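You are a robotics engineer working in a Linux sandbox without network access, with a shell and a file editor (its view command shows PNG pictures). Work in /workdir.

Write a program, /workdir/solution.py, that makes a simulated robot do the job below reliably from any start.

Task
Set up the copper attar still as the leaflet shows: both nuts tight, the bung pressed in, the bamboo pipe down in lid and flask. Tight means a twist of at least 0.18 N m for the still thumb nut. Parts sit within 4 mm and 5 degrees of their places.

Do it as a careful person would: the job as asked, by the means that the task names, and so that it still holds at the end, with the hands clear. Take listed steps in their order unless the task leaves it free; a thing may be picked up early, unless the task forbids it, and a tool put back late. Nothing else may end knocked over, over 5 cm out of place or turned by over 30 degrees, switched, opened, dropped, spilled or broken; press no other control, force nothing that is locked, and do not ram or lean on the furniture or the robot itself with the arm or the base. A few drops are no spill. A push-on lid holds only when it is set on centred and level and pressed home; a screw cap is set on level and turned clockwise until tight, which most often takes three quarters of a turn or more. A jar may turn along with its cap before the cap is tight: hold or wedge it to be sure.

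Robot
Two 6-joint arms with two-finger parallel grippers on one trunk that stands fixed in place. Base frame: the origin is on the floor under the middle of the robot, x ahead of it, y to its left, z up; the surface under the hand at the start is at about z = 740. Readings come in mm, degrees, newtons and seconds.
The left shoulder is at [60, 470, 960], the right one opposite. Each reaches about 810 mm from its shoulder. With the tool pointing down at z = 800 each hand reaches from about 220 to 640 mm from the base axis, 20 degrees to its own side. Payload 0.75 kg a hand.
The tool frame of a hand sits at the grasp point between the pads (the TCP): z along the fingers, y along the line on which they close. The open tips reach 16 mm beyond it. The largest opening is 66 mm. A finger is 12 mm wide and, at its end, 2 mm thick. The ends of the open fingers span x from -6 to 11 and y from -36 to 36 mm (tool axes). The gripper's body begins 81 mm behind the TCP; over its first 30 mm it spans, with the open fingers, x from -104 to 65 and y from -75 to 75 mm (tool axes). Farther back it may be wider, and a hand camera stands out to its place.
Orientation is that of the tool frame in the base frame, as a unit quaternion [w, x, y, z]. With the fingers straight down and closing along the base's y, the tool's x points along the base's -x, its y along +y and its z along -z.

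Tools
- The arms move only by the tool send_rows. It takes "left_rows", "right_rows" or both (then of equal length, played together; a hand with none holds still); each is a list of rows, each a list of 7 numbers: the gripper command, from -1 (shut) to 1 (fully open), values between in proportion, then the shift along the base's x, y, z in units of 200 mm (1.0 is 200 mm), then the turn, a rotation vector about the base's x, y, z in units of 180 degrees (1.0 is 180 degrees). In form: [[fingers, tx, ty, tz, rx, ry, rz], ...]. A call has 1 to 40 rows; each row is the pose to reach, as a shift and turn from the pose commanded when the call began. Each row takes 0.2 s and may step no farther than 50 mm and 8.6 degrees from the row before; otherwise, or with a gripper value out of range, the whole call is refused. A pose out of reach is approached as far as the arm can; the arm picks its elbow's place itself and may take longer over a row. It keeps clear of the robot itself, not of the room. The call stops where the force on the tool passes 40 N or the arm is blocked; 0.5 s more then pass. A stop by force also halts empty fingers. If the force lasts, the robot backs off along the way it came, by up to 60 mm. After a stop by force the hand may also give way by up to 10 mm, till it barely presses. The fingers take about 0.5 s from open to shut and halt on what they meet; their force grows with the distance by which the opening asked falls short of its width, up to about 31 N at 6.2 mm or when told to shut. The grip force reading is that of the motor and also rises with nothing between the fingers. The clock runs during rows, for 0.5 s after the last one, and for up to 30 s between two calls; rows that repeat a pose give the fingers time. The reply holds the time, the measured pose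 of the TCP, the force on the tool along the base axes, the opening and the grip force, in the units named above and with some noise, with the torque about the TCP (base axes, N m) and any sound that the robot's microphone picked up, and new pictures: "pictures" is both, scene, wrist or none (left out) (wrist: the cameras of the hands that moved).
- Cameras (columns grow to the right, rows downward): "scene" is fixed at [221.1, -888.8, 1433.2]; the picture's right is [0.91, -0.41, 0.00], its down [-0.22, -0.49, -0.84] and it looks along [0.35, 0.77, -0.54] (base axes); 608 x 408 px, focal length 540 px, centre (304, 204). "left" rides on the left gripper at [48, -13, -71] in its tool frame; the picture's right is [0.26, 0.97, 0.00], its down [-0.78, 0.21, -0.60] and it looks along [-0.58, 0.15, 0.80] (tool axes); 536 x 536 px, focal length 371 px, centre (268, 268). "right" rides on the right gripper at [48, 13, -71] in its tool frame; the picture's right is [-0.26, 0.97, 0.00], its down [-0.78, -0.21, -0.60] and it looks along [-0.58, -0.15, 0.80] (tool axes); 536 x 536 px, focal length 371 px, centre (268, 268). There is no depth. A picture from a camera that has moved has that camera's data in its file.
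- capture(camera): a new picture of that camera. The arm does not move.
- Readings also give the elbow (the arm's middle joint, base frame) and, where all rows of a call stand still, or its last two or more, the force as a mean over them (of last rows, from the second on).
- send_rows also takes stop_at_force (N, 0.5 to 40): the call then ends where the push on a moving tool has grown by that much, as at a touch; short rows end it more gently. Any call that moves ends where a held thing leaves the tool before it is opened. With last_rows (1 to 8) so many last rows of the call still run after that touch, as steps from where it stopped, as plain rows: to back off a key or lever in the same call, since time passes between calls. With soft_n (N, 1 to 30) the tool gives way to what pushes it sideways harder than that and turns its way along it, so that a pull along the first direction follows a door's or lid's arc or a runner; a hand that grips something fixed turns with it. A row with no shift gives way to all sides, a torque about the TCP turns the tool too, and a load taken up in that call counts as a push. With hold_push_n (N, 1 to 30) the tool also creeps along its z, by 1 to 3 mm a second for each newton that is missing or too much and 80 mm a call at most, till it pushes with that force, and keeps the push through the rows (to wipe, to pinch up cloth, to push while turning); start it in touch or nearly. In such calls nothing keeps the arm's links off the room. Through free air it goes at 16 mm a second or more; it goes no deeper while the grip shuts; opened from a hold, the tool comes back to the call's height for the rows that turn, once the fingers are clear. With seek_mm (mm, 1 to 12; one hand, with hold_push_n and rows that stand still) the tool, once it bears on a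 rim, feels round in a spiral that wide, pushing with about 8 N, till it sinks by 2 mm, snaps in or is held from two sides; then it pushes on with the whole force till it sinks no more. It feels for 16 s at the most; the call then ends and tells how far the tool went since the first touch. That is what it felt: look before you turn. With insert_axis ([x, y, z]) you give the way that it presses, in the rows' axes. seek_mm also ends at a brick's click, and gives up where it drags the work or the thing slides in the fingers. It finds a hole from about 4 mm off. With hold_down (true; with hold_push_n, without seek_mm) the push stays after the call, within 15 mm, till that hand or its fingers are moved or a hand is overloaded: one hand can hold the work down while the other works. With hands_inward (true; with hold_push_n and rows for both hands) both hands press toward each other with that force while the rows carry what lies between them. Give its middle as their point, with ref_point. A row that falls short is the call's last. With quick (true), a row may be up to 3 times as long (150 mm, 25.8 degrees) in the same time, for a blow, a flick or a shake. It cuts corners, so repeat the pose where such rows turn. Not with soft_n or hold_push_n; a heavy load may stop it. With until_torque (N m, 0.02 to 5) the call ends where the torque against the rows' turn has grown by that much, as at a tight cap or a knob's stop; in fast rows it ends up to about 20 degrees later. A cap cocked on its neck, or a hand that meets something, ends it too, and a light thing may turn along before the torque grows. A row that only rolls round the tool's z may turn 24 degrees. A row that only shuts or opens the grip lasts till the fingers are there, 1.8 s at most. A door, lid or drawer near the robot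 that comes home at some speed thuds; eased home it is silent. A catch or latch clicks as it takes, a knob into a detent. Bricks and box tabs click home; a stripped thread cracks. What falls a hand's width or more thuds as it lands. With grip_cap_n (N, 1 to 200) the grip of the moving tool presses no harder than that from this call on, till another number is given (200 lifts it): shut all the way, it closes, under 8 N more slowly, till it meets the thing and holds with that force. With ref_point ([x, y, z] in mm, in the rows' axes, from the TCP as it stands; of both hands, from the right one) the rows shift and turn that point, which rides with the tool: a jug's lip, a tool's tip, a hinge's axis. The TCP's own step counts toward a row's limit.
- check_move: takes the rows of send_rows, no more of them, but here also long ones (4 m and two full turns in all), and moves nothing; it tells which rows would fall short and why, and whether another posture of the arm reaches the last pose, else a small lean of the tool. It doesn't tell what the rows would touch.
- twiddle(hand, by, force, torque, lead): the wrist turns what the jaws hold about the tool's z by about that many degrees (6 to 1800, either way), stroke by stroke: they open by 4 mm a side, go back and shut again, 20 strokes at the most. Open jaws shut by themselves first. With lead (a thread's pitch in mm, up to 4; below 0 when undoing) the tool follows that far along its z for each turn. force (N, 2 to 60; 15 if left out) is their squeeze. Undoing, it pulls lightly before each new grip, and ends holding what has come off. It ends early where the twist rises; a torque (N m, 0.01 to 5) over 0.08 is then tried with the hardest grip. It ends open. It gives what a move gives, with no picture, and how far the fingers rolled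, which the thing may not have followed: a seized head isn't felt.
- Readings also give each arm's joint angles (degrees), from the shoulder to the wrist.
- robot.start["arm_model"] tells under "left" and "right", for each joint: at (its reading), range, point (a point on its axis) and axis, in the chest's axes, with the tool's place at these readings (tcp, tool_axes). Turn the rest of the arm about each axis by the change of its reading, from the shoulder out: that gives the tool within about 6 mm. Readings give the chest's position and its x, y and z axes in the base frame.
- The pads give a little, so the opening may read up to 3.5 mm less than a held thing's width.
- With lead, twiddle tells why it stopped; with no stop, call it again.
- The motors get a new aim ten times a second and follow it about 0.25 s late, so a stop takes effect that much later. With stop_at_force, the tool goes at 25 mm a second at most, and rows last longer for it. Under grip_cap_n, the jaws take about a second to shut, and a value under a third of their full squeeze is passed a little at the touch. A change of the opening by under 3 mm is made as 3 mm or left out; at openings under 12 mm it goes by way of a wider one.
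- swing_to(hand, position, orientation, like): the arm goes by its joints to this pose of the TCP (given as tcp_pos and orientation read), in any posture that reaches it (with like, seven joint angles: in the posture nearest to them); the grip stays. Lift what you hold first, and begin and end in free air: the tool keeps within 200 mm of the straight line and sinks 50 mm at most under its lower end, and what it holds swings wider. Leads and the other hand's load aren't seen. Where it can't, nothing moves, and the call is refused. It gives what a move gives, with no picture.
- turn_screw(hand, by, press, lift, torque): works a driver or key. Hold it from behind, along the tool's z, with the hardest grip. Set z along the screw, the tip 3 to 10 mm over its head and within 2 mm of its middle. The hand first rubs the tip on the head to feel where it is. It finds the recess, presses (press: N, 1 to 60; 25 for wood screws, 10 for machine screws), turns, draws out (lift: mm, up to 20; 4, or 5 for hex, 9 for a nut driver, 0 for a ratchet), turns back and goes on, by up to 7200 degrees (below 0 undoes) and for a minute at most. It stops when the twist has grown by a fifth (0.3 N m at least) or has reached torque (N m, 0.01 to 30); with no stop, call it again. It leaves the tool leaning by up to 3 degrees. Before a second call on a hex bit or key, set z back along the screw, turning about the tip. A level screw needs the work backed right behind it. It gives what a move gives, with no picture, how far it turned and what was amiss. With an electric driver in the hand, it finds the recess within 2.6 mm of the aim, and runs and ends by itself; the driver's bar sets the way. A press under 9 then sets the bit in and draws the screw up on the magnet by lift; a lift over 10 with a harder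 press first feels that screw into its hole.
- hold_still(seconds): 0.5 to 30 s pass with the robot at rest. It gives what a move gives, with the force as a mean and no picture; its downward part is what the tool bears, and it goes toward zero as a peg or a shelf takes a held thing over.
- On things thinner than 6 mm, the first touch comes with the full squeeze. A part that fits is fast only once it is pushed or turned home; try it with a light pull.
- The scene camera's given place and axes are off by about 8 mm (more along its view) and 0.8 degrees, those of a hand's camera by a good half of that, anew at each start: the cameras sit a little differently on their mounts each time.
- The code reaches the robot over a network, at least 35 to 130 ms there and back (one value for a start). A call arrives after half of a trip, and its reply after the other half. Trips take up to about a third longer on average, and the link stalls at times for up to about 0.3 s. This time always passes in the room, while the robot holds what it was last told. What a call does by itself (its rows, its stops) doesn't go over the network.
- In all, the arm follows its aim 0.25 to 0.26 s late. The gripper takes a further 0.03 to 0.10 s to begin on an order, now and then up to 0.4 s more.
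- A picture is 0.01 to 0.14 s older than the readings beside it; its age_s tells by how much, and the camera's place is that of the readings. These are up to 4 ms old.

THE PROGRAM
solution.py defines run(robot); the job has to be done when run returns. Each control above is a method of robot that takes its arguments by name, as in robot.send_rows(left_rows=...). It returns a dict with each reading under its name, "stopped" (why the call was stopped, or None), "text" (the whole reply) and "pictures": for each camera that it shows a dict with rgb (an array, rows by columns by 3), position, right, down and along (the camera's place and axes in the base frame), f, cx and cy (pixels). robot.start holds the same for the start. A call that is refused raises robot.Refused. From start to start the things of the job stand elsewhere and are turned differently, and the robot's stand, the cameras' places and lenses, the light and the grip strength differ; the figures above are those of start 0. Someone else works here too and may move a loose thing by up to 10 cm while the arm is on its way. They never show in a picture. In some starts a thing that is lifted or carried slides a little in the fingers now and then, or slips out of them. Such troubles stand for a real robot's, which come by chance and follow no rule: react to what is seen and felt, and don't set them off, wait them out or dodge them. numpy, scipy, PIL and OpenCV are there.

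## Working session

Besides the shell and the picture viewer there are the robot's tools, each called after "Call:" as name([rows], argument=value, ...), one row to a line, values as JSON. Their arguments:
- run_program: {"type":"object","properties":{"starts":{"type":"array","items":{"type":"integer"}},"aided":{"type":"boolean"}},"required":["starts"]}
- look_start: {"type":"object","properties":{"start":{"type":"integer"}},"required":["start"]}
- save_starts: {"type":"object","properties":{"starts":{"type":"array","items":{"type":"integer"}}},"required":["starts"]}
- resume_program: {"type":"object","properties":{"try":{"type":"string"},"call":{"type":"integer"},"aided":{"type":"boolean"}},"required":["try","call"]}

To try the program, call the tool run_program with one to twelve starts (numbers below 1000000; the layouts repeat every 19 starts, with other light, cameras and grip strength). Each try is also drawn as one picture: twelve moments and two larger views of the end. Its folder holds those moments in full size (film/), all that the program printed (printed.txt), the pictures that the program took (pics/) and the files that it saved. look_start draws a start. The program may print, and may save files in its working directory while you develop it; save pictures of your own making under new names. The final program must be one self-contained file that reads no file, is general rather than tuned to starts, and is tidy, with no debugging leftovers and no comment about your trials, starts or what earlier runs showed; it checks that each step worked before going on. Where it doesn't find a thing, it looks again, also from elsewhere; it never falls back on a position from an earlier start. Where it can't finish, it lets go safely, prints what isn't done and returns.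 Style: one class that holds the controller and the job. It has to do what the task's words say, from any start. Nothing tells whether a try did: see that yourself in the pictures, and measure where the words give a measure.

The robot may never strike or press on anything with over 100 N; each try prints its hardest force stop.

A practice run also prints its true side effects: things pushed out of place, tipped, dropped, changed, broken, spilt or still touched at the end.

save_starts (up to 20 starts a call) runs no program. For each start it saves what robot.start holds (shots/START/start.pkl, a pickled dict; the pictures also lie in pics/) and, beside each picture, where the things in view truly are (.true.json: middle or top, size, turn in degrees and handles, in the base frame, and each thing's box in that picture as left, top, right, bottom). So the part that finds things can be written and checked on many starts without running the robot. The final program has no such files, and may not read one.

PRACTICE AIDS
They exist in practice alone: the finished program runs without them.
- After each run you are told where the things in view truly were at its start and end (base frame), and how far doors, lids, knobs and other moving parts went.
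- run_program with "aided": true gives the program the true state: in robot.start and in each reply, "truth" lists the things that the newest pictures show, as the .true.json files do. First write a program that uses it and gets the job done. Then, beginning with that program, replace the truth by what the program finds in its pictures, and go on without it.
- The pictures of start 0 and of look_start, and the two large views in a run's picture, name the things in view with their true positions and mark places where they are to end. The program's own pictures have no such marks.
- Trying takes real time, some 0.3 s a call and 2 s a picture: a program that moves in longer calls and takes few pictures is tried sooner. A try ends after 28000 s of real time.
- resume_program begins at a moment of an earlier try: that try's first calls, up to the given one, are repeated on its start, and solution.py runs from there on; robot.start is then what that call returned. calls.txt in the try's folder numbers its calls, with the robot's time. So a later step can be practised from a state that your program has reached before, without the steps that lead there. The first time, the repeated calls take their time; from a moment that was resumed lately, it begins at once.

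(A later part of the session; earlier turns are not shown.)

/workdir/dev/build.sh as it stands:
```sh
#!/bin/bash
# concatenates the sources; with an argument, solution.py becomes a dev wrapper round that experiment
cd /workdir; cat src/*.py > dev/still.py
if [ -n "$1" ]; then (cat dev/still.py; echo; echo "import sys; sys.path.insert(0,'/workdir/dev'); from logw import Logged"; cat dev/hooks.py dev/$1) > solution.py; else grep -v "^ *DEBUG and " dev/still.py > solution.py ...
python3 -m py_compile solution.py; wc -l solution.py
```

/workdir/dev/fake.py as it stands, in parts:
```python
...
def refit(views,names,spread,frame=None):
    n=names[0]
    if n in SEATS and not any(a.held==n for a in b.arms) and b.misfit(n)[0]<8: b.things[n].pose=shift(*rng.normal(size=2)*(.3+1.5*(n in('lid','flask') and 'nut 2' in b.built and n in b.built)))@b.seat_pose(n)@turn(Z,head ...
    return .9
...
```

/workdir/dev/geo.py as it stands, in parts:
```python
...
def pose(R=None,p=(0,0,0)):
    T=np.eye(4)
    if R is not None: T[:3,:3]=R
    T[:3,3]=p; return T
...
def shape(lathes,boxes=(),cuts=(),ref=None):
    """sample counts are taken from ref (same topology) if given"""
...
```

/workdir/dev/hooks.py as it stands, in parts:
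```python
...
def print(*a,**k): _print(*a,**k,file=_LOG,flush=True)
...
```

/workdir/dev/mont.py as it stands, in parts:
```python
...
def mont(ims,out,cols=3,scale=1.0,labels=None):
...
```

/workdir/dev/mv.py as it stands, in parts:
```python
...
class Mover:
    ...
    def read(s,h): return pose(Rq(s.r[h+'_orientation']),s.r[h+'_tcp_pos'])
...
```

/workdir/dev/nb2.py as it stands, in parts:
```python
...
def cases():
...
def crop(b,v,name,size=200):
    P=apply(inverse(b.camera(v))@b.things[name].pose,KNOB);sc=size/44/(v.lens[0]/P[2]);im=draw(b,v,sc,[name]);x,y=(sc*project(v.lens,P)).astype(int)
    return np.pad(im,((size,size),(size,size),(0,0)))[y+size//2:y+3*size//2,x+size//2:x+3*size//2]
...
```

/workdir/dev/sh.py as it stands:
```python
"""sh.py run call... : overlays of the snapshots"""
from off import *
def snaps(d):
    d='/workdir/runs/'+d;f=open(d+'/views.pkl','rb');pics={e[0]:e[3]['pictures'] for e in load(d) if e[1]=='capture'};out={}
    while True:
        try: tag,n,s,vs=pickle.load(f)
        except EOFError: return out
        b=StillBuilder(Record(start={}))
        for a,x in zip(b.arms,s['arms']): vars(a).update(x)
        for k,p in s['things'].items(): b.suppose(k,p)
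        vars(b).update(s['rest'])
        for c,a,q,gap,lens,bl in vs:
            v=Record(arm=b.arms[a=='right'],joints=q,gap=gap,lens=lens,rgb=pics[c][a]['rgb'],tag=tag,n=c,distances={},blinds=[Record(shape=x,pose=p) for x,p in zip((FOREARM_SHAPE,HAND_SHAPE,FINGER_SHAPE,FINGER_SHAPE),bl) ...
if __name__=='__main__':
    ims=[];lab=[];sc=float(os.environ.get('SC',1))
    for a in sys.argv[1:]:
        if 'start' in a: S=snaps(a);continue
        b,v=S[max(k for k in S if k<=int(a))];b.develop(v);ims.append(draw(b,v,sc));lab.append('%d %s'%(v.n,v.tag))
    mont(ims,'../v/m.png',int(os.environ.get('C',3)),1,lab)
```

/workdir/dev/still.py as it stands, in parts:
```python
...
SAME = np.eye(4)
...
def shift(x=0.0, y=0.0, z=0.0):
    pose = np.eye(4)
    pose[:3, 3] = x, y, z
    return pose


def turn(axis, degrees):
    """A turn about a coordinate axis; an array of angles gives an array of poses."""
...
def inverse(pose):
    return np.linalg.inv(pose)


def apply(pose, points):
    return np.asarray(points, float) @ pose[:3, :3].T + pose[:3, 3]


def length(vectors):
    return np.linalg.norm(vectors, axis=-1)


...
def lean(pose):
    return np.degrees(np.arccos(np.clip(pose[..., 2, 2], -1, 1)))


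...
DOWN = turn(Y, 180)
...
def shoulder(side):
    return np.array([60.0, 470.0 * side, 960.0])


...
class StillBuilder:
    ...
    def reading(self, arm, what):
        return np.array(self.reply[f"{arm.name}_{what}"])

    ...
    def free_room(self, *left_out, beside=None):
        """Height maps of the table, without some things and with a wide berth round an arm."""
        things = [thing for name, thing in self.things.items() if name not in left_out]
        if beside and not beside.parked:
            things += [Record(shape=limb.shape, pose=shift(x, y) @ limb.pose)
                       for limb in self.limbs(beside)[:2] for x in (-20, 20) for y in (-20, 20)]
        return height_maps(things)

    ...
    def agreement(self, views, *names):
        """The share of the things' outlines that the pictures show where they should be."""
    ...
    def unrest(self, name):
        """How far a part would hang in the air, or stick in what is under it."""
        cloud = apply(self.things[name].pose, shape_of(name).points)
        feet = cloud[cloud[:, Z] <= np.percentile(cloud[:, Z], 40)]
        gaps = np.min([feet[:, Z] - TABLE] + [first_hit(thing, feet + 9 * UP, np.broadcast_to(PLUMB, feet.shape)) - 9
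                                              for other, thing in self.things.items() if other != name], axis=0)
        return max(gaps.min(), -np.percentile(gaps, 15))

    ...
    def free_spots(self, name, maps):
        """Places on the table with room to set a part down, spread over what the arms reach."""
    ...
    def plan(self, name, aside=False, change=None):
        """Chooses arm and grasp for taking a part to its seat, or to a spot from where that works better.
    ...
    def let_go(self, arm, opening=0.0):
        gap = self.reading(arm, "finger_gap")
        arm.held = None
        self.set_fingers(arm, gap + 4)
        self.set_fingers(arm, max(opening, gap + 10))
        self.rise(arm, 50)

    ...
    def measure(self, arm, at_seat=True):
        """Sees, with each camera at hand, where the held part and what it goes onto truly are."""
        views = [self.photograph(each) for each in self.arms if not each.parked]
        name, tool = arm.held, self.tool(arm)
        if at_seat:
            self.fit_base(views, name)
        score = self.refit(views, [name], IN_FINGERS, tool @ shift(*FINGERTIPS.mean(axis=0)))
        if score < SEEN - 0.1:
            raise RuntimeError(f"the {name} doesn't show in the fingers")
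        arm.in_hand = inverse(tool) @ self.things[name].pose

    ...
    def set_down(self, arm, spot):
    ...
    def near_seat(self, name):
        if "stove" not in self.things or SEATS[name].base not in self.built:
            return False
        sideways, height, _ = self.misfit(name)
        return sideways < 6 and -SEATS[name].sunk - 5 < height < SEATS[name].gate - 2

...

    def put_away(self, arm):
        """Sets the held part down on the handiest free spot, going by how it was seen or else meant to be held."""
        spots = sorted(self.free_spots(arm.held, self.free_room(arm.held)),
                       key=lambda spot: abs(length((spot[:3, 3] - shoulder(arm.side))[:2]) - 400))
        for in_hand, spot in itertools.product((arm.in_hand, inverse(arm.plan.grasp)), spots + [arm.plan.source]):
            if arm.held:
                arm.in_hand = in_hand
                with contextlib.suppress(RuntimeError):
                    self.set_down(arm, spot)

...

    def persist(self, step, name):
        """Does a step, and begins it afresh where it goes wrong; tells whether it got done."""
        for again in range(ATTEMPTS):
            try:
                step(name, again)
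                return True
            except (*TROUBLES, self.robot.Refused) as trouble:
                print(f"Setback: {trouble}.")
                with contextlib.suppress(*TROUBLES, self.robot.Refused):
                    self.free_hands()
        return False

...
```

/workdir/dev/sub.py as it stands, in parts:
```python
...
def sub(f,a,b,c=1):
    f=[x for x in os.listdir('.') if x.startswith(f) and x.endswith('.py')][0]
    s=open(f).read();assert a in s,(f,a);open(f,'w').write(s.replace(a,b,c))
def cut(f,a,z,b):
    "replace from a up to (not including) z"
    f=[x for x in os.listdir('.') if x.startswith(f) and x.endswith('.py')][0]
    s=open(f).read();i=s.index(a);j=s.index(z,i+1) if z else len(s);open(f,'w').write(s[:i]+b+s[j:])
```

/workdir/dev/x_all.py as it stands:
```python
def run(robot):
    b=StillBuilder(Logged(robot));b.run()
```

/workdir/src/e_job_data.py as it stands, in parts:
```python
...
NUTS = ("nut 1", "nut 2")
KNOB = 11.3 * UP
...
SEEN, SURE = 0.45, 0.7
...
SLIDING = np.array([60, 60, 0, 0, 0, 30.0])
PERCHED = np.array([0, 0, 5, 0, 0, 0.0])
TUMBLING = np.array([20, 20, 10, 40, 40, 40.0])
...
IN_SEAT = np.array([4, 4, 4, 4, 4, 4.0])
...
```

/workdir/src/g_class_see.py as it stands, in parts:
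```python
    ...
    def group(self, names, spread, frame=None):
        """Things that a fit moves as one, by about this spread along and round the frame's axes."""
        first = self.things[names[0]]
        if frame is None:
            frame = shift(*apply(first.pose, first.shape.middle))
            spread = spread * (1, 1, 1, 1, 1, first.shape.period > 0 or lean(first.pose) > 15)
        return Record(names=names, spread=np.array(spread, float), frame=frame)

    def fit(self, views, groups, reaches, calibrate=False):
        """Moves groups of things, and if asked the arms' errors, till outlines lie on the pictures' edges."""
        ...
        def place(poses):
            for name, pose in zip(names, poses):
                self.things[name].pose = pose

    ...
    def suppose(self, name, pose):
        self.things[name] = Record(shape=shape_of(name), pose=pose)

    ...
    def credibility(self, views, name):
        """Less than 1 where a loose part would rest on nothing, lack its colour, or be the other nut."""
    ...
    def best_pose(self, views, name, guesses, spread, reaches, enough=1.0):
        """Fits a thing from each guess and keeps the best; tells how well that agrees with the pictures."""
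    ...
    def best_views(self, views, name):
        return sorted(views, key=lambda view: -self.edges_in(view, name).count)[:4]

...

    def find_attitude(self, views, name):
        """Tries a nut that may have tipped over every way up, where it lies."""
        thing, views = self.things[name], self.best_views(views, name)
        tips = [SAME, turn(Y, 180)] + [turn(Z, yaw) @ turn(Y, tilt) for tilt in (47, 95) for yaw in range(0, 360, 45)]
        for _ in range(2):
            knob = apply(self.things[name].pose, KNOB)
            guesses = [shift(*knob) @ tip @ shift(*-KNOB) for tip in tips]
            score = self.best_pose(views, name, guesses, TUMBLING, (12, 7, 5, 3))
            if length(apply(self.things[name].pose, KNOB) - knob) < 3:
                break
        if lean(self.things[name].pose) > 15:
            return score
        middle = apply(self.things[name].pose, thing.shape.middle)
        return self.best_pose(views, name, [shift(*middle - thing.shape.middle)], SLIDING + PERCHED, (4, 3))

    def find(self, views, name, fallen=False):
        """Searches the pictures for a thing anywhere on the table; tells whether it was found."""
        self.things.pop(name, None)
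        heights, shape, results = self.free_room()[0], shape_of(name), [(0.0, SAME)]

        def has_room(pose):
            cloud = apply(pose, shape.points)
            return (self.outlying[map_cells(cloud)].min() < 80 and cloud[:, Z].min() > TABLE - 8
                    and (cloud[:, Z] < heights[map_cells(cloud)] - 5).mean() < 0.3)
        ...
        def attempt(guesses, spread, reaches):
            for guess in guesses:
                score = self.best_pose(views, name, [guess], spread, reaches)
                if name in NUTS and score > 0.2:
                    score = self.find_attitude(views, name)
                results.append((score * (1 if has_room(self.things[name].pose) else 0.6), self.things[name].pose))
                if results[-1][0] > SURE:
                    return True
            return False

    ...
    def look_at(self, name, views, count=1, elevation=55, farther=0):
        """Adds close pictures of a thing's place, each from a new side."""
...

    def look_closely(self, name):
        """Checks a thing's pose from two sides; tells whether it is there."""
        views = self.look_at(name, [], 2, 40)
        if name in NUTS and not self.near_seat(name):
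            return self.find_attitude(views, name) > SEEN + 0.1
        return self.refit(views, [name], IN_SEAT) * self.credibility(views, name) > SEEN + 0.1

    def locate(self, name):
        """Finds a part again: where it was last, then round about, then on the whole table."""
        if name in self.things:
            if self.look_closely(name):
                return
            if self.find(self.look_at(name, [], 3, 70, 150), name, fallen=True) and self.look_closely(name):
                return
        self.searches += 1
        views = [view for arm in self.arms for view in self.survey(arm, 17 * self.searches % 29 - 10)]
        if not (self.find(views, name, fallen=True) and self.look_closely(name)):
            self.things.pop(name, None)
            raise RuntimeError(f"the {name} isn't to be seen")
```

```bash
cd /workdir; python3 - <<'E'
import re,glob,numpy as np
S={}
for f in sorted(glob.glob('runs/05[2-6]_start*/dev.txt')):
    t=open(f).read()
    for m in re.finditer(r'  ([a-z]+(?: \d)?) \[([^\]]*)\]  hold#(\d+)',t):
        S.setdefault(m.group(1).split()[0],[]).append((max(map(float,m.group(2).split(','))),f[5:-8],m.group(3)))
for k,v in S.items():
    v.sort();print(k,len(v),[(a,b,c) for a,b,c in v[:6]],np.percentile([a for a,_,_ in v],[5,50]))
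E
cat src/f_class_move.py
```

```text
burner 76 [(0.75, '056_start124', '99'), (0.81, '056_start132', '99'), (0.84, '052_start72', '159'), (0.84, '053_start72', '118'), (0.84, '056_start129', '78'), (0.85, '056_start135', '84')] [0.84 0.91]
pot 91 [(0.75, '055_start124', '134'), (0.77, '056_start126', '160'), (0.78, '052_start103', '171'), (0.78, '053_start111', '128'), (0.78, '053_start111', '141'), (0.78, '056_start135', '128')] [0.78 0.84]
sieve 73 [(0.56, '053_start110', '301'), (0.65, '052_start110', '286'), (0.7, '056_start132', '200'), (0.79, '055_start124', '199'), (0.83, '053_start114', '198'), (0.85, '052_start108', '256')] [0.814 0.91 ]
basket 77 [(0.65, '052_start72', '519'), (0.66, '052_start110', '366'), (0.66, '053_start114', '248'), (0.68, '053_start72', '312'), (0.68, '056_start122', '294'), (0.69, '053_start113', '240')] [0.68 0.78]
ring 101 [(0.52, '053_start72', '507'), (0.64, '053_start72', '474'), (0.82, '056_start121', '324'), (0.83, '056_start121', '317'), (0.85, '053_start117', '291'), (0.85, '056_start121', '310')] [0.85 0.92]
lid 114 [(0.87, '056_start128', '346'), (0.88, '052_start103', '402'), (0.88, '056_start128', '351'), (0.88, '056_start128', '361'), (0.89, '052_start103', '426'), (0.89, '052_start103', '450')] [0.89  0.935]
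nut 210 [(0.62, '056_start121', '473'), (0.75, '052_start103', '532'), (0.75, '053_start114', '435'), (0.75, '056_start121', '273'), (0.77, '053_start110', '632'), (0.77, '053_start111', '292')] [0.8  0.89]
tub 62 [(0.59, '055_start123', '885'), (0.67, '052_start103', '1236'), (0.68, '055_start125', '845'), (0.68, '056_start122', '1045'), (0.69, '055_start123', '897'), (0.69, '055_start125', '837')] [0.6805 0.75  ]
flask 73 [(0.78, '053_start110', '1339'), (0.79, '052_start100', '959'), (0.79, '056_start129', '1256'), (0.8, '052_start100', '966'), (0.8, '052_start110', '1274'), (0.82, '052_start72', '1533')] [0.8  0.89]
bung 102 [(0.61, '055_start123', '991'), (0.63, '055_start123', '975'), (0.69, '055_start123', '980'), (0.75, '052_start103', '1337'), (0.75, '053_start120', '1104'), (0.75, '056_start132', '1127')] [0.7505 0.86  ]
pipe 90 [(0.67, '052_start103', '1422'), (0.67, '055_start123', '1125'), (0.68, '052_start108', '1268'), (0.7, '056_start122', '1210'), (0.71, '052_start103', '1429'), (0.71, '052_start103', '1450')] [0.71 0.79]
class StillBuilder:
    """Moves the arms, keeps track of the parts and puts the still together."""

    def __init__(self, robot):
        self.robot = robot
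        self.reply = robot.start
        self.arms = [
            Record(name=name, side=side, body=body_points(side), error=np.zeros(18), foot=SAME, tip=SAME,
                   nominal=None, mount=None, lens=None, window=None, grey=None,
                   command=None, aim=None, slack=np.zeros(6), trim=np.zeros(6), drag=3.0, in_step=False,
                   parked=True, opening=66.0, held=None, in_hand=None, plan=None)
            for name, side in (("left", 1), ("right", -1))]
        self.things = {}
        self.outlying = np.zeros(MAP_CELLS)
        self.built = ["stove"]
        self.searches = 0
        self.failed_tilts = {name: [] for name in SEATS}
        self.threads = {name: Record(turns=0.0, torques=[], excess=0.0) for name in NUTS}

    # ------------------------------------------------------------ moving

    def other(self, arm):
        return self.arms[arm is self.arms[0]]

    def reading(self, arm, what):
        return np.array(self.reply[f"{arm.name}_{what}"])

    def read_pose(self, arm):
        pose = shift(*self.reading(arm, "tcp_pos"))
        pose[:3, :3] = Rotation.from_quat(self.reading(arm, "orientation")[[1, 2, 3, 0]]).as_matrix()
        return pose

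    def joints(self, arm):
        return joint_angles(arm.side, self.read_pose(arm))

    def tool(self, arm, joints=None):
        """Where the tool truly is at these joint readings (by default: now)."""
        joints = self.joints(arm) if joints is None else joints
        return arm.foot @ tool_pose(arm.side, joints + arm.error[:6]) @ arm.tip

    @staticmethod
    def solve(arm, poses):
        """The joint readings at which the tool truly has these poses, as far as the joints allow."""
        low, high = JOINT_LOW - 2, JOINT_HIGH + 2
        joints = joint_angles(arm.side, inverse(arm.foot) @ poses @ inverse(arm.tip), low[2] + arm.error[2])
        return np.clip(joints - arm.error[:6], low, high)

    def reaches(self, arm, pose, within):
        return length((self.tool(arm, self.solve(arm, pose)) - pose)[:3, 3]) < within

    def swing(self, arm, joints):
        """An absolute move through free air, after which the commanded pose is known."""
        pose = tool_pose(arm.side, joints)
        orientation = Rotation.from_matrix(pose[:3, :3]).as_quat()[[3, 0, 1, 2]]
        self.reply = self.robot.swing_to(hand=arm.name, position=pose[:3, 3].tolist(),
                                         orientation=orientation.tolist())
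        arm.command, arm.aim, arm.in_step = pose, self.joints(arm), True
        arm.trim = np.zeros(6)

    def lose_step(self, arm):
        """Goes on from where the arm has come to rest, after a call that has ended by itself."""
        arm.aim, arm.trim, arm.in_step = self.joints(arm), np.zeros(6), False
        arm.command, arm.slack = tool_pose(arm.side, arm.aim - servo_lag(arm.aim)[0]), np.zeros(6)

    def send(self, arm, commands, **options):
        """Plays commanded poses as rows."""
        poses = [arm.command]
        for command in commands:
            poses += self.between(poses[-1], command, 40)
        for first in range(1, len(poses), 20):
            batch = poses[first:first + 20]
            steps = [difference(pose, arm.command) / np.repeat([200, 180], 3) for pose in batch]
            rows = [[float(np.clip(arm.opening / 33 - 1, -1, 1)), *step.tolist()] for step in steps]
            self.reply = self.robot.send_rows(**{f"{arm.name}_rows": rows}, **options)
            arm.command = batch[-1]
            if arm.held:
                self.things[arm.held].pose = self.tool(arm) @ arm.in_hand
            if self.reply["stopped"] or "out of reach" in self.reply["text"]:
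                reason = self.reply["stopped"] or "out of reach"
                self.lose_step(arm)
                arm.held = None if "left the tool" in reason else arm.held
                raise RuntimeError(f"the {arm.name} arm stopped: {reason}")

    def follow(self, arm, path, rest=1, **options):
        """Goes through joint readings, a row for each, allowing for sag and friction."""
        commands = []
        for joints in path:
            arm.slack = np.clip(arm.slack + (joints - arm.aim) / 0.6, -1, 1)
            arm.aim = joints
            sag, friction = servo_lag(joints)
            commands.append(tool_pose(arm.side, joints - sag + friction * arm.slack + arm.trim))
        self.send(arm, commands + commands[-1:] * rest, **options)

    @staticmethod
    def between(start, goal, pace):
        """Poses on the straight way to the goal, at most pace mm or a fifth as many degrees apart."""
        way = difference(goal, start)
        count = int(max(length(way[:3]), 5 * length(way[3:])) / pace) + 1
        return [partway(start, goal, (k + 1) / count) for k in range(count)]

    def glide(self, arm, goal, pace=8, **options):
        """Moves the tool along a straight line."""
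        poses = np.array(self.between(self.tool(arm, arm.aim), goal, pace))
        self.follow(arm, self.solve(arm, poses), **options)

    def rise(self, arm, by, pace=6):
        self.glide(arm, shift(z=by) @ self.tool(arm, arm.aim), pace)

    def steer(self, arm, goal, keys):
        """Trims the joints towards a pose; tells whether that still takes no more than free air would.

        The large joints move in jerks, so the wrist does the fine work.
        """
        joints = self.joints(arm)
        error, screws = self.solve(arm, goal) - joints, joint_screws(arm.side, joints + arm.error[:6])
        sideways = [(screws[:, :3] + np.cross(screws[:, 3:], key))[:, :2] for key in apply(goal, keys)]
        effect = np.hstack([*sideways, 20 * screws[:, 3:]]).T
        reaches = [length((apply(pose, -HAND * UP) - shoulder(arm.side))[:2]) for pose in (goal, self.tool(arm))]
        change = error * np.repeat([abs(error[0]) > 0.2, np.ptp(reaches) > 2.5, 0], [1, 2, 3])
        change[3:] = np.linalg.lstsq(effect[:, 3:], effect @ (error - change), rcond=None)[0]
        arm.slack = np.where(change * arm.slack < -0.05, 0.2 * np.sign(change), arm.slack)
        trim = arm.trim + np.repeat([0.7, 0.5], 3) * change
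        free = (abs(trim) < MOST_TRIM).all()
        DEBUG and not free and print(" SAT", np.round(trim, 1), end="")
        arm.trim = trim if free else arm.trim / 2
        return free

    def lower(self, arm, goal, end, keys, within=np.inf, under=2.5, past=-np.inf):
        """Lowers the tool to a height over a pose, or till it is borne; tells the height that it reached.

        On the way it steers its key points to within this distance of their plumb lines. Where it
        overshoots by more than under, it comes back up, unless it is past the given height.
        """
        def offsets(joints=None):
            return apply(self.tool(arm, joints), keys) - apply(goal, keys)

        if not self.reaches(arm, shift(z=end) @ goal, 15):
            raise RuntimeError(f"the {arm.name} hand can't come straight down")
        aimed, height, behind = offsets(arm.aim)[:, Z].mean(), offsets()[:, Z].mean(), 0.0
        for count in range(22):
            if -under < height - end < 0.8 and length(offsets()[:, :2]).max() < within + 0.05 * count:
                break
            if count and np.isfinite(within) and not self.steer(arm, shift(z=height) @ goal, keys):
                within = np.inf
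            step = np.clip(min(height - end, max(0.6 * (height - end), 1.5)), -5, 3 if behind else 16 if count else 6)
            step *= not -under < step < 0.8
            aimed -= step
            self.glide(arm, shift(z=aimed) @ goal, 4)
            before, height = height, offsets()[:, Z].mean()
            behind = behind + step - (before - height) if before - height < 0.6 * step and step > 0 else 0.0
            push = self.reading(arm, "wrist_force")[Z] - arm.drag
            DEBUG and print(" %.1f/%.1f%s" % (height, length(offsets()[:, :2]).max(), "!%d" % push if push > 1.5 else ""), end="")
            if height < past or behind > 12 or push > (2.5 if behind > 3 else 10):
                break
            if step > 5 and not behind and not arm.held:
                arm.drag += 0.3 * push
            if count > 2 and length(offsets()[:, :2].mean(axis=0)) > 15:
                raise RuntimeError(f"the {arm.name} hand is held off its way")
        DEBUG and print(" |", end="")
        return height

    def straddle(self, arm, goal, within):
        """Brings the open fingers down round a part, and makes sure that they have got there."""
        self.lower(arm, goal, 0, FINGERTIPS, within)
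        if length(apply(self.tool(arm), FINGERTIPS) - apply(goal, FINGERTIPS)).max() > 6:
            raise RuntimeError(f"the {arm.name} fingers don't get round the part")

    def feel_for_hole(self, arm):
        """Lets the robot move the held part round on the rim that bears it, till it sinks in."""
        with contextlib.suppress(RuntimeError):
            self.send(arm, [arm.command] * 5, hold_push_n=3, seek_mm=5, insert_axis=[0, 0, -1])
        self.lose_step(arm)

    def press(self, arm, force):
        """Bears straight down, ever harder, and eases off again; tells whether something snapped in.

        Each joint is told to go as far ahead as its spring needs for a plumb force.
        """
        screws = joint_screws(arm.side, self.joints(arm) + arm.error[:6])
        sinking = -(screws[:, :3] + np.cross(screws[:, 3:], apply(self.tool(arm), FINGERTIPS).mean(axis=0)))[:, Z]
        ahead = np.degrees(sinking) / JOINT_STIFFNESS
        arm.aim, arm.slack = self.joints(arm), np.clip(sinking, -1, 1)
        snapped = False
        for newtons in np.linspace(5, force, 9):
            arm.trim = newtons * ahead
            self.follow(arm, [arm.aim], rest=3)
            DEBUG and print("   press %.0f" % newtons, np.round(self.tool(arm)[:3, 3] - self.tool(arm, arm.aim)[:3, 3], 1), self.reading(arm, "mean force"), self.reading(arm, "finger_gap"))
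            if snapped or length(self.reading(arm, "wrist_force")) > 35:
                break
            snapped = "snap" in self.reply.get("heard", "")
        for share in (0.7, 0.5, 0.0):
            arm.trim = share * arm.trim
            self.follow(arm, [arm.aim])
        return snapped

    def set_fingers(self, arm, opening):
        arm.opening = opening
        self.send(arm, [arm.command] * 3)

    def limbs(self, arm):
        """The arm as things, which block views and ways."""
        tool, gap = self.tool(arm), self.reading(arm, "finger_gap")
        return [Record(shape=FOREARM_SHAPE, pose=joint_frames(arm.side, self.joints(arm))[3]),
                Record(shape=HAND_SHAPE, pose=tool),
                *(Record(shape=FINGER_SHAPE, pose=tool @ turn(Z, angle) @ shift(y=gap / 2)) for angle in (0, 180))]

    def free_room(self, *left_out, beside=None):
        """Height maps of the table, without some things and with a wide berth round an arm."""
        things = [thing for name, thing in self.things.items() if name not in left_out]
        if beside and not beside.parked:
            things += [Record(shape=limb.shape, pose=shift(x, y) @ limb.pose)
                       for limb in self.limbs(beside)[:2] for x in (-20, 20) for y in (-20, 20)]
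        return height_maps(things)

    def hand_clearance(self, arm, maps, poses, joints):
        """How clear the hand, its load and the forearm stay at each pose."""
        points = [arm.body, finger_points(self.reading(arm, "finger_gap") if arm.held else 66)]
        if arm.held:
            points.append(apply(arm.in_hand, self.things[arm.held].shape.points[::4]))
        return clearance(maps, np.hstack([carried(poses, np.vstack(points)), forearm_points(poses, joints)]))

    def raised(self, arm, joints, height):
        """The posture with the tool lifted to a height, and drawn in where the arm is too short."""
        pose = self.tool(arm, joints)
        pose[Z, 3] = max(pose[Z, 3], height)
        inward = -turn(Z, joints[0])[:3, X]
        while self.solve(arm, pose)[2] < min(JOINT_LOW[2], joints[2] - 0.1):
            pose = shift(*inward * 3) @ pose
        return self.solve(arm, pose)

    def route(self, arm, goal, height, pace):
        """Joint readings, a row apart, that lead up to a height, across and down to the goal."""
        stops = np.array([arm.aim, self.raised(arm, arm.aim, height), self.raised(arm, goal, height), goal])
        path = []
        for start, end in zip(stops, stops[1:]):
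            way = difference(self.tool(arm, end), self.tool(arm, start))
            extent = max(length(way[:3]), 5 * length(way[3:]), 4 * abs(end - start).max())
            even = np.linspace(0, 1, 2 + int(1.3 * extent / pace))[1:, None]
            path += list(start + (end - start) * (even - 0.05 * np.sin(2 * np.pi * even)))

    def travel(self, arm, goal, alone=True):
        """Takes the hand to a pose by the lowest route that keeps clear of things."""
        if alone and not self.other(arm).held:
            self.park(self.other(arm))
        arm.parked = False
        if not arm.in_step:
            self.rise(arm, 50)
            self.swing(arm, arm.aim)
        maps, routes = self.free_room(arm.held, beside=self.other(arm)), []
        joints = self.solve(arm, goal)
        hanging = self.tool(arm)[Z, 3] - self.things[arm.held].pose[Z, 3] if arm.held else 0
        lowest = CRUISING + hanging if length((goal - self.tool(arm))[:2, 3]) > 60 else TABLE
        for height in np.arange(lowest, TABLE + 420, 40):
            path = np.vstack([arm.aim, self.route(arm, joints, height, 12)])
            kept = self.hand_clearance(arm, maps, np.array([self.tool(arm, q) for q in path]), path)
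            steps = np.arange(len(kept))
            wanted = np.minimum(np.minimum(kept[0] + steps, kept[-1] + steps[::-1]) - 2, MARGINS[-1])
            routes.append((np.maximum(wanted - kept, 0).sum(), height))
            if routes[-1][0] == 0:
                break
        arm.trim = np.zeros(6)
        self.follow(arm, self.route(arm, joints, min(routes)[1], 24 if arm.held else 38))

    def park(self, arm):
        if not arm.parked:
            self.travel(arm, reach_pose(arm.side, *PARKED), alone=False)
            arm.parked = True
```

```bash
cd /workdir/dev; cat sub.py; python3 - <<'E'
from sub import *
cut('g','    def find_attitude(self, views, name):','    def find(self, views','''    def find_attitude(self, views, name):
        """Tries a nut every way up, where it lies; tells how well the best way shows, and the best other one."""
        thing, views = self.things[name], self.best_views(views, name)
        tips = [SAME, turn(Y, 180)] + [turn(Z, yaw) @ turn(Y, tilt) for tilt in (47, 95) for yaw in range(0, 360, 20)]
        for _ in range(2):
            knob, fits = apply(self.things[name].pose, KNOB), []
            for tip in tips:
                score = self.best_pose(views, name, [shift(*knob) @ tip @ shift(*-KNOB)], TUMBLING, (12, 7, 5, 3))
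                fits.append((score, self.things[name].pose))
            score, best = max(fits, key=lambda fit: fit[0])
            self.suppose(name, best)
            if length(apply(best, KNOB) - knob) < 3:
                break
        rival = max(other * (lean(inverse(best) @ pose) > 30) for other, pose in fits)
        if lean(best) < 15:
            upright = shift(*apply(best, thing.shape.middle) - thing.shape.middle)
            score = self.best_pose(views, name, [upright], SLIDING + PERCHED, (4, 3))
        return score, rival

''')
sub('g','''                    score = self.find_attitude(views, name)
''','''                    score = self.find_attitude(views, name)[0]
''')
cut('g','    def look_closely(self, name):','    def locate(self','''    def look_closely(self, name):
        """Checks a thing's pose from two sides, or more while a nut's is in doubt; tells whether it is there."""
        views = self.look_at(name, [], 2, 40)
        if name not in NUTS or self.near_seat(name):
            return self.refit(views, [name], IN_SEAT) * self.credibility(views, name) > SEEN + 0.1
        score, rival = self.find_attitude(views, name)
        for elevation in (65, 35):
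            if SEEN < score < rival + 0.1:
                views = self.look_at(name, views, 1, elevation)
                score, rival = self.find_attitude(views, name)
        DEBUG and print("  attitude %.2f rival %.2f views %d" % (score, rival, len(views)), np.round(self.things[name].pose[:3, 2], 2))
        return score > SEEN + 0.1

''')
sub('h','''        if score < SEEN - 0.1:
            raise RuntimeError(f"the {name} doesn't show''','''        if score < SEEN + (0.15 if name in NUTS else -0.1):
            raise RuntimeError(f"the {name} doesn't show''')
cut('i','    def put_away(self, arm):','    def persist(self','''    def is_laden(self, arm):
        """Whether the fingers still have hold of their part, if only by a thinner place."""
        return arm.held and self.reading(arm, "finger_gap") > min(arm.plan.hold.width - 6, 6)

    def put_away(self, arm):
        """Sets the held part down on the handiest free spot, going by how it was seen or else meant to be held."""
        spots = sorted(self.free_spots(arm.held, self.free_room(arm.held)),
                       key=lambda spot: abs(length((spot[:3, 3] - shoulder(arm.side))[:2]) - 400))
        for in_hand, spot in itertools.product((arm.in_hand, inverse(arm.plan.grasp)), spots + [arm.plan.source]):
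            if self.is_laden(arm):
                arm.in_hand = in_hand
                arm.plan.hold = Record(width=self.reading(arm, "finger_gap") + 1.5, opening=arm.plan.hold.opening)
                with contextlib.suppress(RuntimeError):
                    self.set_down(arm, spot)

    def free_hands(self):
        """Leaves what is held in its seat or on the table, and draws the hands back."""
        for arm in self.arms:
            name = arm.held
            if name:
                self.reply = self.robot.hold_still(seconds=1)
            if self.is_laden(arm) and name not in self.built and not self.near_seat(name):
                self.failed_tilts[name].append(lean(arm.plan.grasp @ DOWN))
                self.put_away(arm)
            if arm.held or not arm.parked and arm.opening < 66:
                self.let_go(arm)

''')
E
grep -n "hold_still" ../src/*.py fake.py; grep -n "\.hold\b" ../src/*.py | head -30; cat fake.py | head -60
```

```text
import os
os.chdir('/workdir/src')
def sub(f,a,b,c=1):
    f=[x for x in os.listdir('.') if x.startswith(f) and x.endswith('.py')][0]
    s=open(f).read();assert a in s,(f,a);open(f,'w').write(s.replace(a,b,c))
def cut(f,a,z,b):
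    "replace from a up to (not including) z"
    f=[x for x in os.listdir('.') if x.startswith(f) and x.endswith('.py')][0]
    s=open(f).read();i=s.index(a);j=s.index(z,i+1) if z else len(s);open(f,'w').write(s[:i]+b+s[j:])
../src/i_class_job.py:147:                self.reply = self.robot.hold_still(seconds=1)
../src/h_class_work.py:115:        arm.opening = plan.hold.opening
../src/h_class_work.py:119:        self.set_fingers(arm, plan.hold.width + 3)
../src/h_class_work.py:121:        self.check_grip(arm, name, plan.hold)
../src/h_class_work.py:123:        centring = plan.hold.rake - apply(in_hand @ plan.grasp, FINGERTIPS)[:, Y].mean()
../src/h_class_work.py:129:        self.check_grip(plan.arm, name, plan.hold)
../src/h_class_work.py:196:        name, opening = arm.held, arm.plan.hold.opening
../src/h_class_work.py:200:        self.check_grip(arm, name, arm.plan.hold)
../src/h_class_work.py:241:                spin = self.handiest(arm, shift(z=place.short) @ self.seat_pose(name), hover, plan.hold.opening)
../src/h_class_work.py:243:                self.check_grip(arm, name, plan.hold)
../src/h_class_work.py:256:            self.check_grip(arm, name, plan.hold)
../src/h_class_work.py:424:        self.let_go(arm, plan.hold.opening)
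../src/i_class_job.py:52:            self.let_go(plan.arm, plan.hold.opening)
../src/i_class_job.py:129:        return arm.held and self.reading(arm, "finger_gap") > min(arm.plan.hold.width - 6, 6)
../src/i_class_job.py:138:                arm.plan.hold = Record(width=self.reading(arm, "finger_gap") + 1.5, opening=arm.plan.hold.opening)
"a kinematic stand-in for the robot, to catch slips of the pen"
from sh import *
import still
class Fake:
    class Refused(Exception): pass
    def __init__(s,b): s.n=0;s.b=b;s.cmd={a.name:a.command.copy() for a in b.arms};s.gap={a.name:66. for a in b.arms}
    def r(s):
        s.n+=1;o=dict(stopped=None,text='',time_s=0,heard='snap')
        for a in s.b.arms:
            q=joint_angles(a.side,s.cmd[a.name]);sag,fr=servo_lag(q);P=tool_pose(a.side,q+sag-fr*a.slack);n=a.name
            w=a.plan.hold.width-1.5 if a.plan else 0
            o.update({n+'_tcp_pos':P[:3,3],n+'_orientation':Rotation.from_matrix(P[:3,:3]).as_quat()[[3,0,1,2]],n+'_wrist_force':[0,0,0],n+'_mean force':[0,0,0],
              n+'_torque':[0,0,0.4*any(6<t.turns and not s.b.is_tight(k) for k,t in s.b.threads.items())],n+'_finger_gap':24 if abs(s.gap[n]-18)<.01 else max(s.gap[n],w)})
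        return o
    def send_rows(s,**k):
        for n in s.cmd:
            if n+'_rows' in k:
                r=np.array(k[n+'_rows'][-1]);s.gap[n]=33*(r[0]+1);s.cmd[n]=about(s.cmd[n][:3,3],motion(r[1:]*np.repeat([200,180],3)))@s.cmd[n]
        return s.r()
    def swing_to(s,hand,position,orientation):
        P=shift(*position);P[:3,:3]=Rotation.from_quat(np.array(orientation)[[1,2,3,0]]).as_matrix();s.cmd[hand]=P;return s.r()
b=StillBuilder(Record(start={}));_s=pickle.load(open('/workdir/runs/047_start4/state_insta_burner.pkl','rb'))
for a,x in zip(b.arms,_s['arms']): vars(a).update(x)
for k,p in _s['things'].items(): b.suppose(k,p)
b.outlying=distance_from([t for n,t in b.things.items() if n!='leaflet'])
b.robot=Fake(b);b.reply=b.robot.r();rng=np.random.default_rng(1);still.DEBUG=False
b.photograph=lambda arm:Record(arm=arm,joints=b.joints(arm))
def refit(views,names,spread,frame=None):
    n=names[0]
    if n in SEATS and not any(a.held==n for a in b.arms) and b.misfit(n)[0]<8: b.things[n].pose=shift(*rng.normal(size=2)*(.3+1.5*(n in('lid','flask') and 'nut 2' in b.built and n in b.built)))@b.seat_pose(n)@turn(Z,heading(inverse(b.seat_pose(n))@b.things[n].pose))
    return .9
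b.refit=refit;b.best_pose=lambda *a,**k:.9
for m in ('nudge','install','clamp','centre','line_up'):
    def w(f):
        def g(*a): print(f.__name__,a[0],flush=True);return f(*a)
        g.__name__=f.__name__;return g
    setattr(b,m,w(getattr(b,m)))
_l=b.lower
def low(arm,goal,*a):
    try: return _l(arm,goal,*a)
    except RuntimeError:
        import traceback;traceback.print_stack(limit=3);print(a[0],np.round(b.solve(arm,goal)),np.round(b.joints(arm)),arm.trim);raise
b.lower=low
b.find_attitude=lambda *a:.9;b.edges_in=lambda *a:Record(count=99)
b.credibility=lambda *a:1;b.get_ready=lambda *a:None
b.run();b.feel_for_hole(b.arms[0]);b.nudge('tub',b.along_stove(np.ones(2)),0);b.nudge('lid',shift(1),4,LUGS);print(b.robot.n)
```

```bash
cd /workdir/dev; python3 - <<'E'
from sub import *
sub('i','''            if name:
                self.reply = self.robot.hold_still(seconds=1)
''','')
E
sed -i 's/b.find_attitude=lambda \*a:.9;/b.find_attitude=lambda *a:(.9,.5);/' fake.py
cd /workdir; bash dev/build.sh x_all.py; cd dev; (timeout 500 python3 fake.py | tail -5) & cat > nb4.py <<'E'
from nb2 import *
import still; still.DEBUG=False
R=[]
for tag,b,name,V in cases():
    P=b.things[name].pose
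    s,r=b.find_attitude(V[:2],name);Q=b.things[name].pose
    off=np.degrees(np.arccos(np.clip(Q[:3,2]@P[:3,2],-1,1)));d=length(apply(P,KNOB)-apply(Q,KNOB));R.append(s-r)
    if s-r<.14 or off>12 or d>1.5: print(tag,'%.2f %.2f off %d d %.1f'%(s,r,off,d),flush=True)
    if '155' in tag:
        for n in (3,4): print(n,b.find_attitude(V[:n],name),np.round(b.things[name].pose[:3,2],2))
print(np.percentile(R,[5,25,50,75]))
E
timeout 560 python3 nb4.py; wait
```

```text
2225 solution.py
049_start51#474 0.93 0.81 off 0 d 0.0
install pipe
The still is set up.
nudge tub
nudge lid
924
052_start103#70 0.90 0.77 off 0 d 0.0
053_start110#606 0.71 0.71 off 105 d 1.4
053_start114#367 0.78 0.69 off 0 d 0.1
053_start114#407 0.88 0.53 off 179 d 0.1
053_start114#465 0.86 0.74 off 0 d 0.0
053_start117#414 0.38 0.36 off 50 d 0.7
053_start117#428 0.49 0.49 off 126 d 1.5
053_start117#451 0.73 0.72 off 77 d 15.2
055_start125#409 0.95 0.82 off 0 d 0.1
056_start121#394 0.74 0.62 off 0 d 0.0
057_start155 0.81 0.78 off 5 d 1.0
3 (np.float64(0.8030150753768844), np.float64(0.7545454545454545)) [ 0.24  0.97 -0.01]
4 (np.float64(0.8182048681541583), np.float64(0.7520732056048042)) [ 0.24  0.97 -0.03]
[0.11876622 0.17747636 0.20514613 0.23248805]
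```

```bash
cd /workdir/dev; cat > nb5.py <<'E'
from nb2 import *
import still; still.DEBUG=False
ims=[];lab=[]
for tag,b,name,V in cases():
    if not any(t in tag for t in ('114#407','110#606','117#451','51#474')): continue
    P=b.things[name].pose;print(tag,name,b.built,np.round(P[:3,3]),b.near_seat(name),b.agreement(V[:2],name),b.credibility(V[:2],name),b.unrest(name))
    ims+=[crop(b,v,name) for v in V[:2]]
    s,r=b.find_attitude(V[:2],name);Q=b.things[name].pose;print(s,r,np.round(Q[:3,3]),np.round(Q[:3,2],2),b.near_seat(name),b.agreement(V[:2],name),b.credibility(V[:2],name),b.unrest(name))
    ims+=[crop(b,v,name) for v in V[:2]];lab+=[tag,'','new','']
mont(ims,'../v/m.png',4,1,lab)
E
python3 nb5.py
```

```text
049_start51#474 nut 2 ['stove', 'burner', 'pot', 'sieve', 'basket', 'ring', 'lid', 'nut 1'] [ 276. -278.  739.] False 0.9353448275862067 1.0 0.7375262599799726
0.9334975369458127 0.8125366139425894 [ 276. -278.  739.] [0. 0. 1.] False 0.9334975369458127 1.0 0.7118533132772882
053_start110#606 nut 1 ['stove', 'burner', 'pot', 'sieve', 'basket', 'ring', 'lid'] [401. -48. 739.] False 0.6815028901734105 1.0 1.381993244270575
0.713953488372093 0.7074010327022374 [399. -58. 752.] [ 0.2   0.94 -0.27] False 0.713953488372093 1.0 1.2362946810106337
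053_start114#407 nut 1 ['stove', 'burner', 'pot', 'sieve', 'basket', 'ring', 'lid'] [ 327. -130.  734.] False 0.860248447204969 0.6181209457437136 5.936911488306578
0.8806706114398423 0.5295103477598692 [ 327. -130.  757.] [-0.    0.02 -1.  ] False 0.8806706114398423 1.0 0.5541018496071501
053_start117#451 nut 1 ['stove', 'burner', 'pot', 'sieve', 'basket', 'ring', 'lid'] [460.  93. 889.] False 0.6194852941176471 0.5 8.125493840753908
0.7295492487479132 0.7201735357917572 [449.  90. 879.] [ 0.67 -0.05  0.74] False 0.7295492487479132 1.0 -8.591906818140252
```

View /workdir/v/m.png

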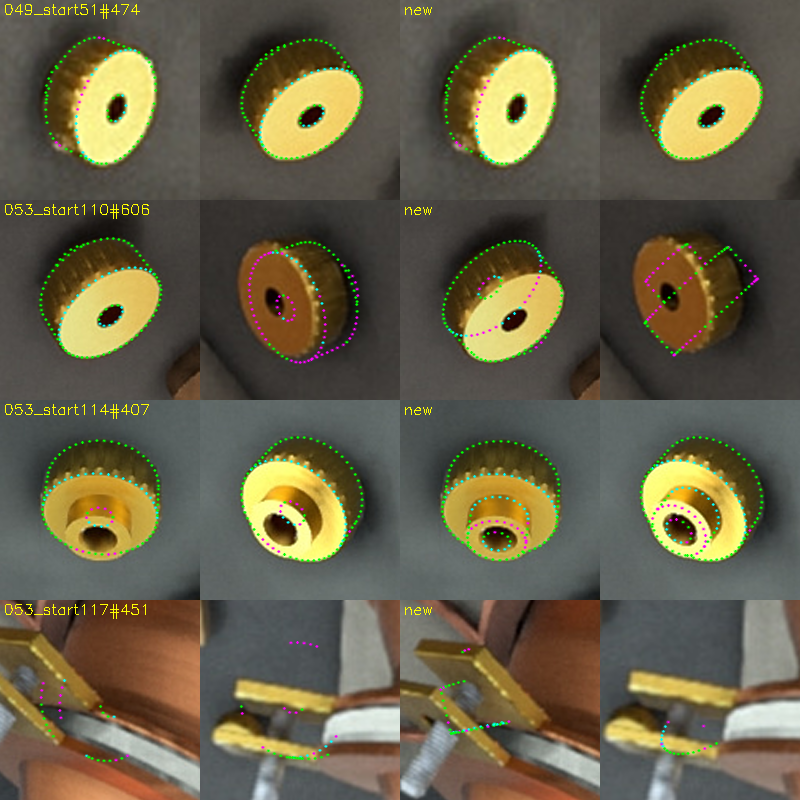

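```bash
cd /workdir/dev; python3 - <<'E'
from sub import *
sub('g','''            score, best = max(fits, key=lambda fit: fit[0])
''','''            score, best = max(fits, key=lambda fit: fit[0] + 0.04 * (lean(fit[1]) < 20))
''')
sub('g','''        if lean(best) < 15:
''','''        if lean(best) < 20:
''')
E
cd /workdir; bash dev/build.sh x_all.py; cd dev; timeout 560 python3 nb4.py; python3 -c "
for l in (3,2,7,8,10,12,14,15,16,17,18): print(l,[s for s in range(166,230) if s%19==l])"
```

```text
2225 solution.py
049_start51#474 0.93 0.81 off 0 d 0.0
052_start103#70 0.90 0.77 off 0 d 0.0
053_start110#606 0.68 0.71 off 0 d 0.0
053_start114#367 0.78 0.69 off 0 d 0.1
053_start114#407 0.88 0.53 off 179 d 0.1
053_start114#465 0.86 0.74 off 0 d 0.0
053_start117#414 0.38 0.36 off 50 d 0.7
053_start117#428 0.49 0.49 off 126 d 1.5
053_start117#451 0.73 0.72 off 77 d 15.2
055_start125#409 0.95 0.82 off 0 d 0.1
056_start121#394 0.74 0.62 off 0 d 0.0
057_start155 0.81 0.78 off 5 d 1.0
3 (np.float64(0.8030150753768844), np.float64(0.7545454545454545)) [ 0.24  0.97 -0.01]
4 (np.float64(0.8182048681541583), np.float64(0.7520732056048042)) [ 0.24  0.97 -0.03]
[0.11876622 0.17747636 0.20514613 0.23248805]
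3 [174, 193, 212]
2 [173, 192, 211]
7 [178, 197, 216]
8 [179, 198, 217]
10 [181, 200, 219]
12 [183, 202, 221]
14 [166, 185, 204, 223]
15 [167, 186, 205, 224]
16 [168, 187, 206, 225]
17 [169, 188, 207, 226]
18 [170, 189, 208, 227]
```

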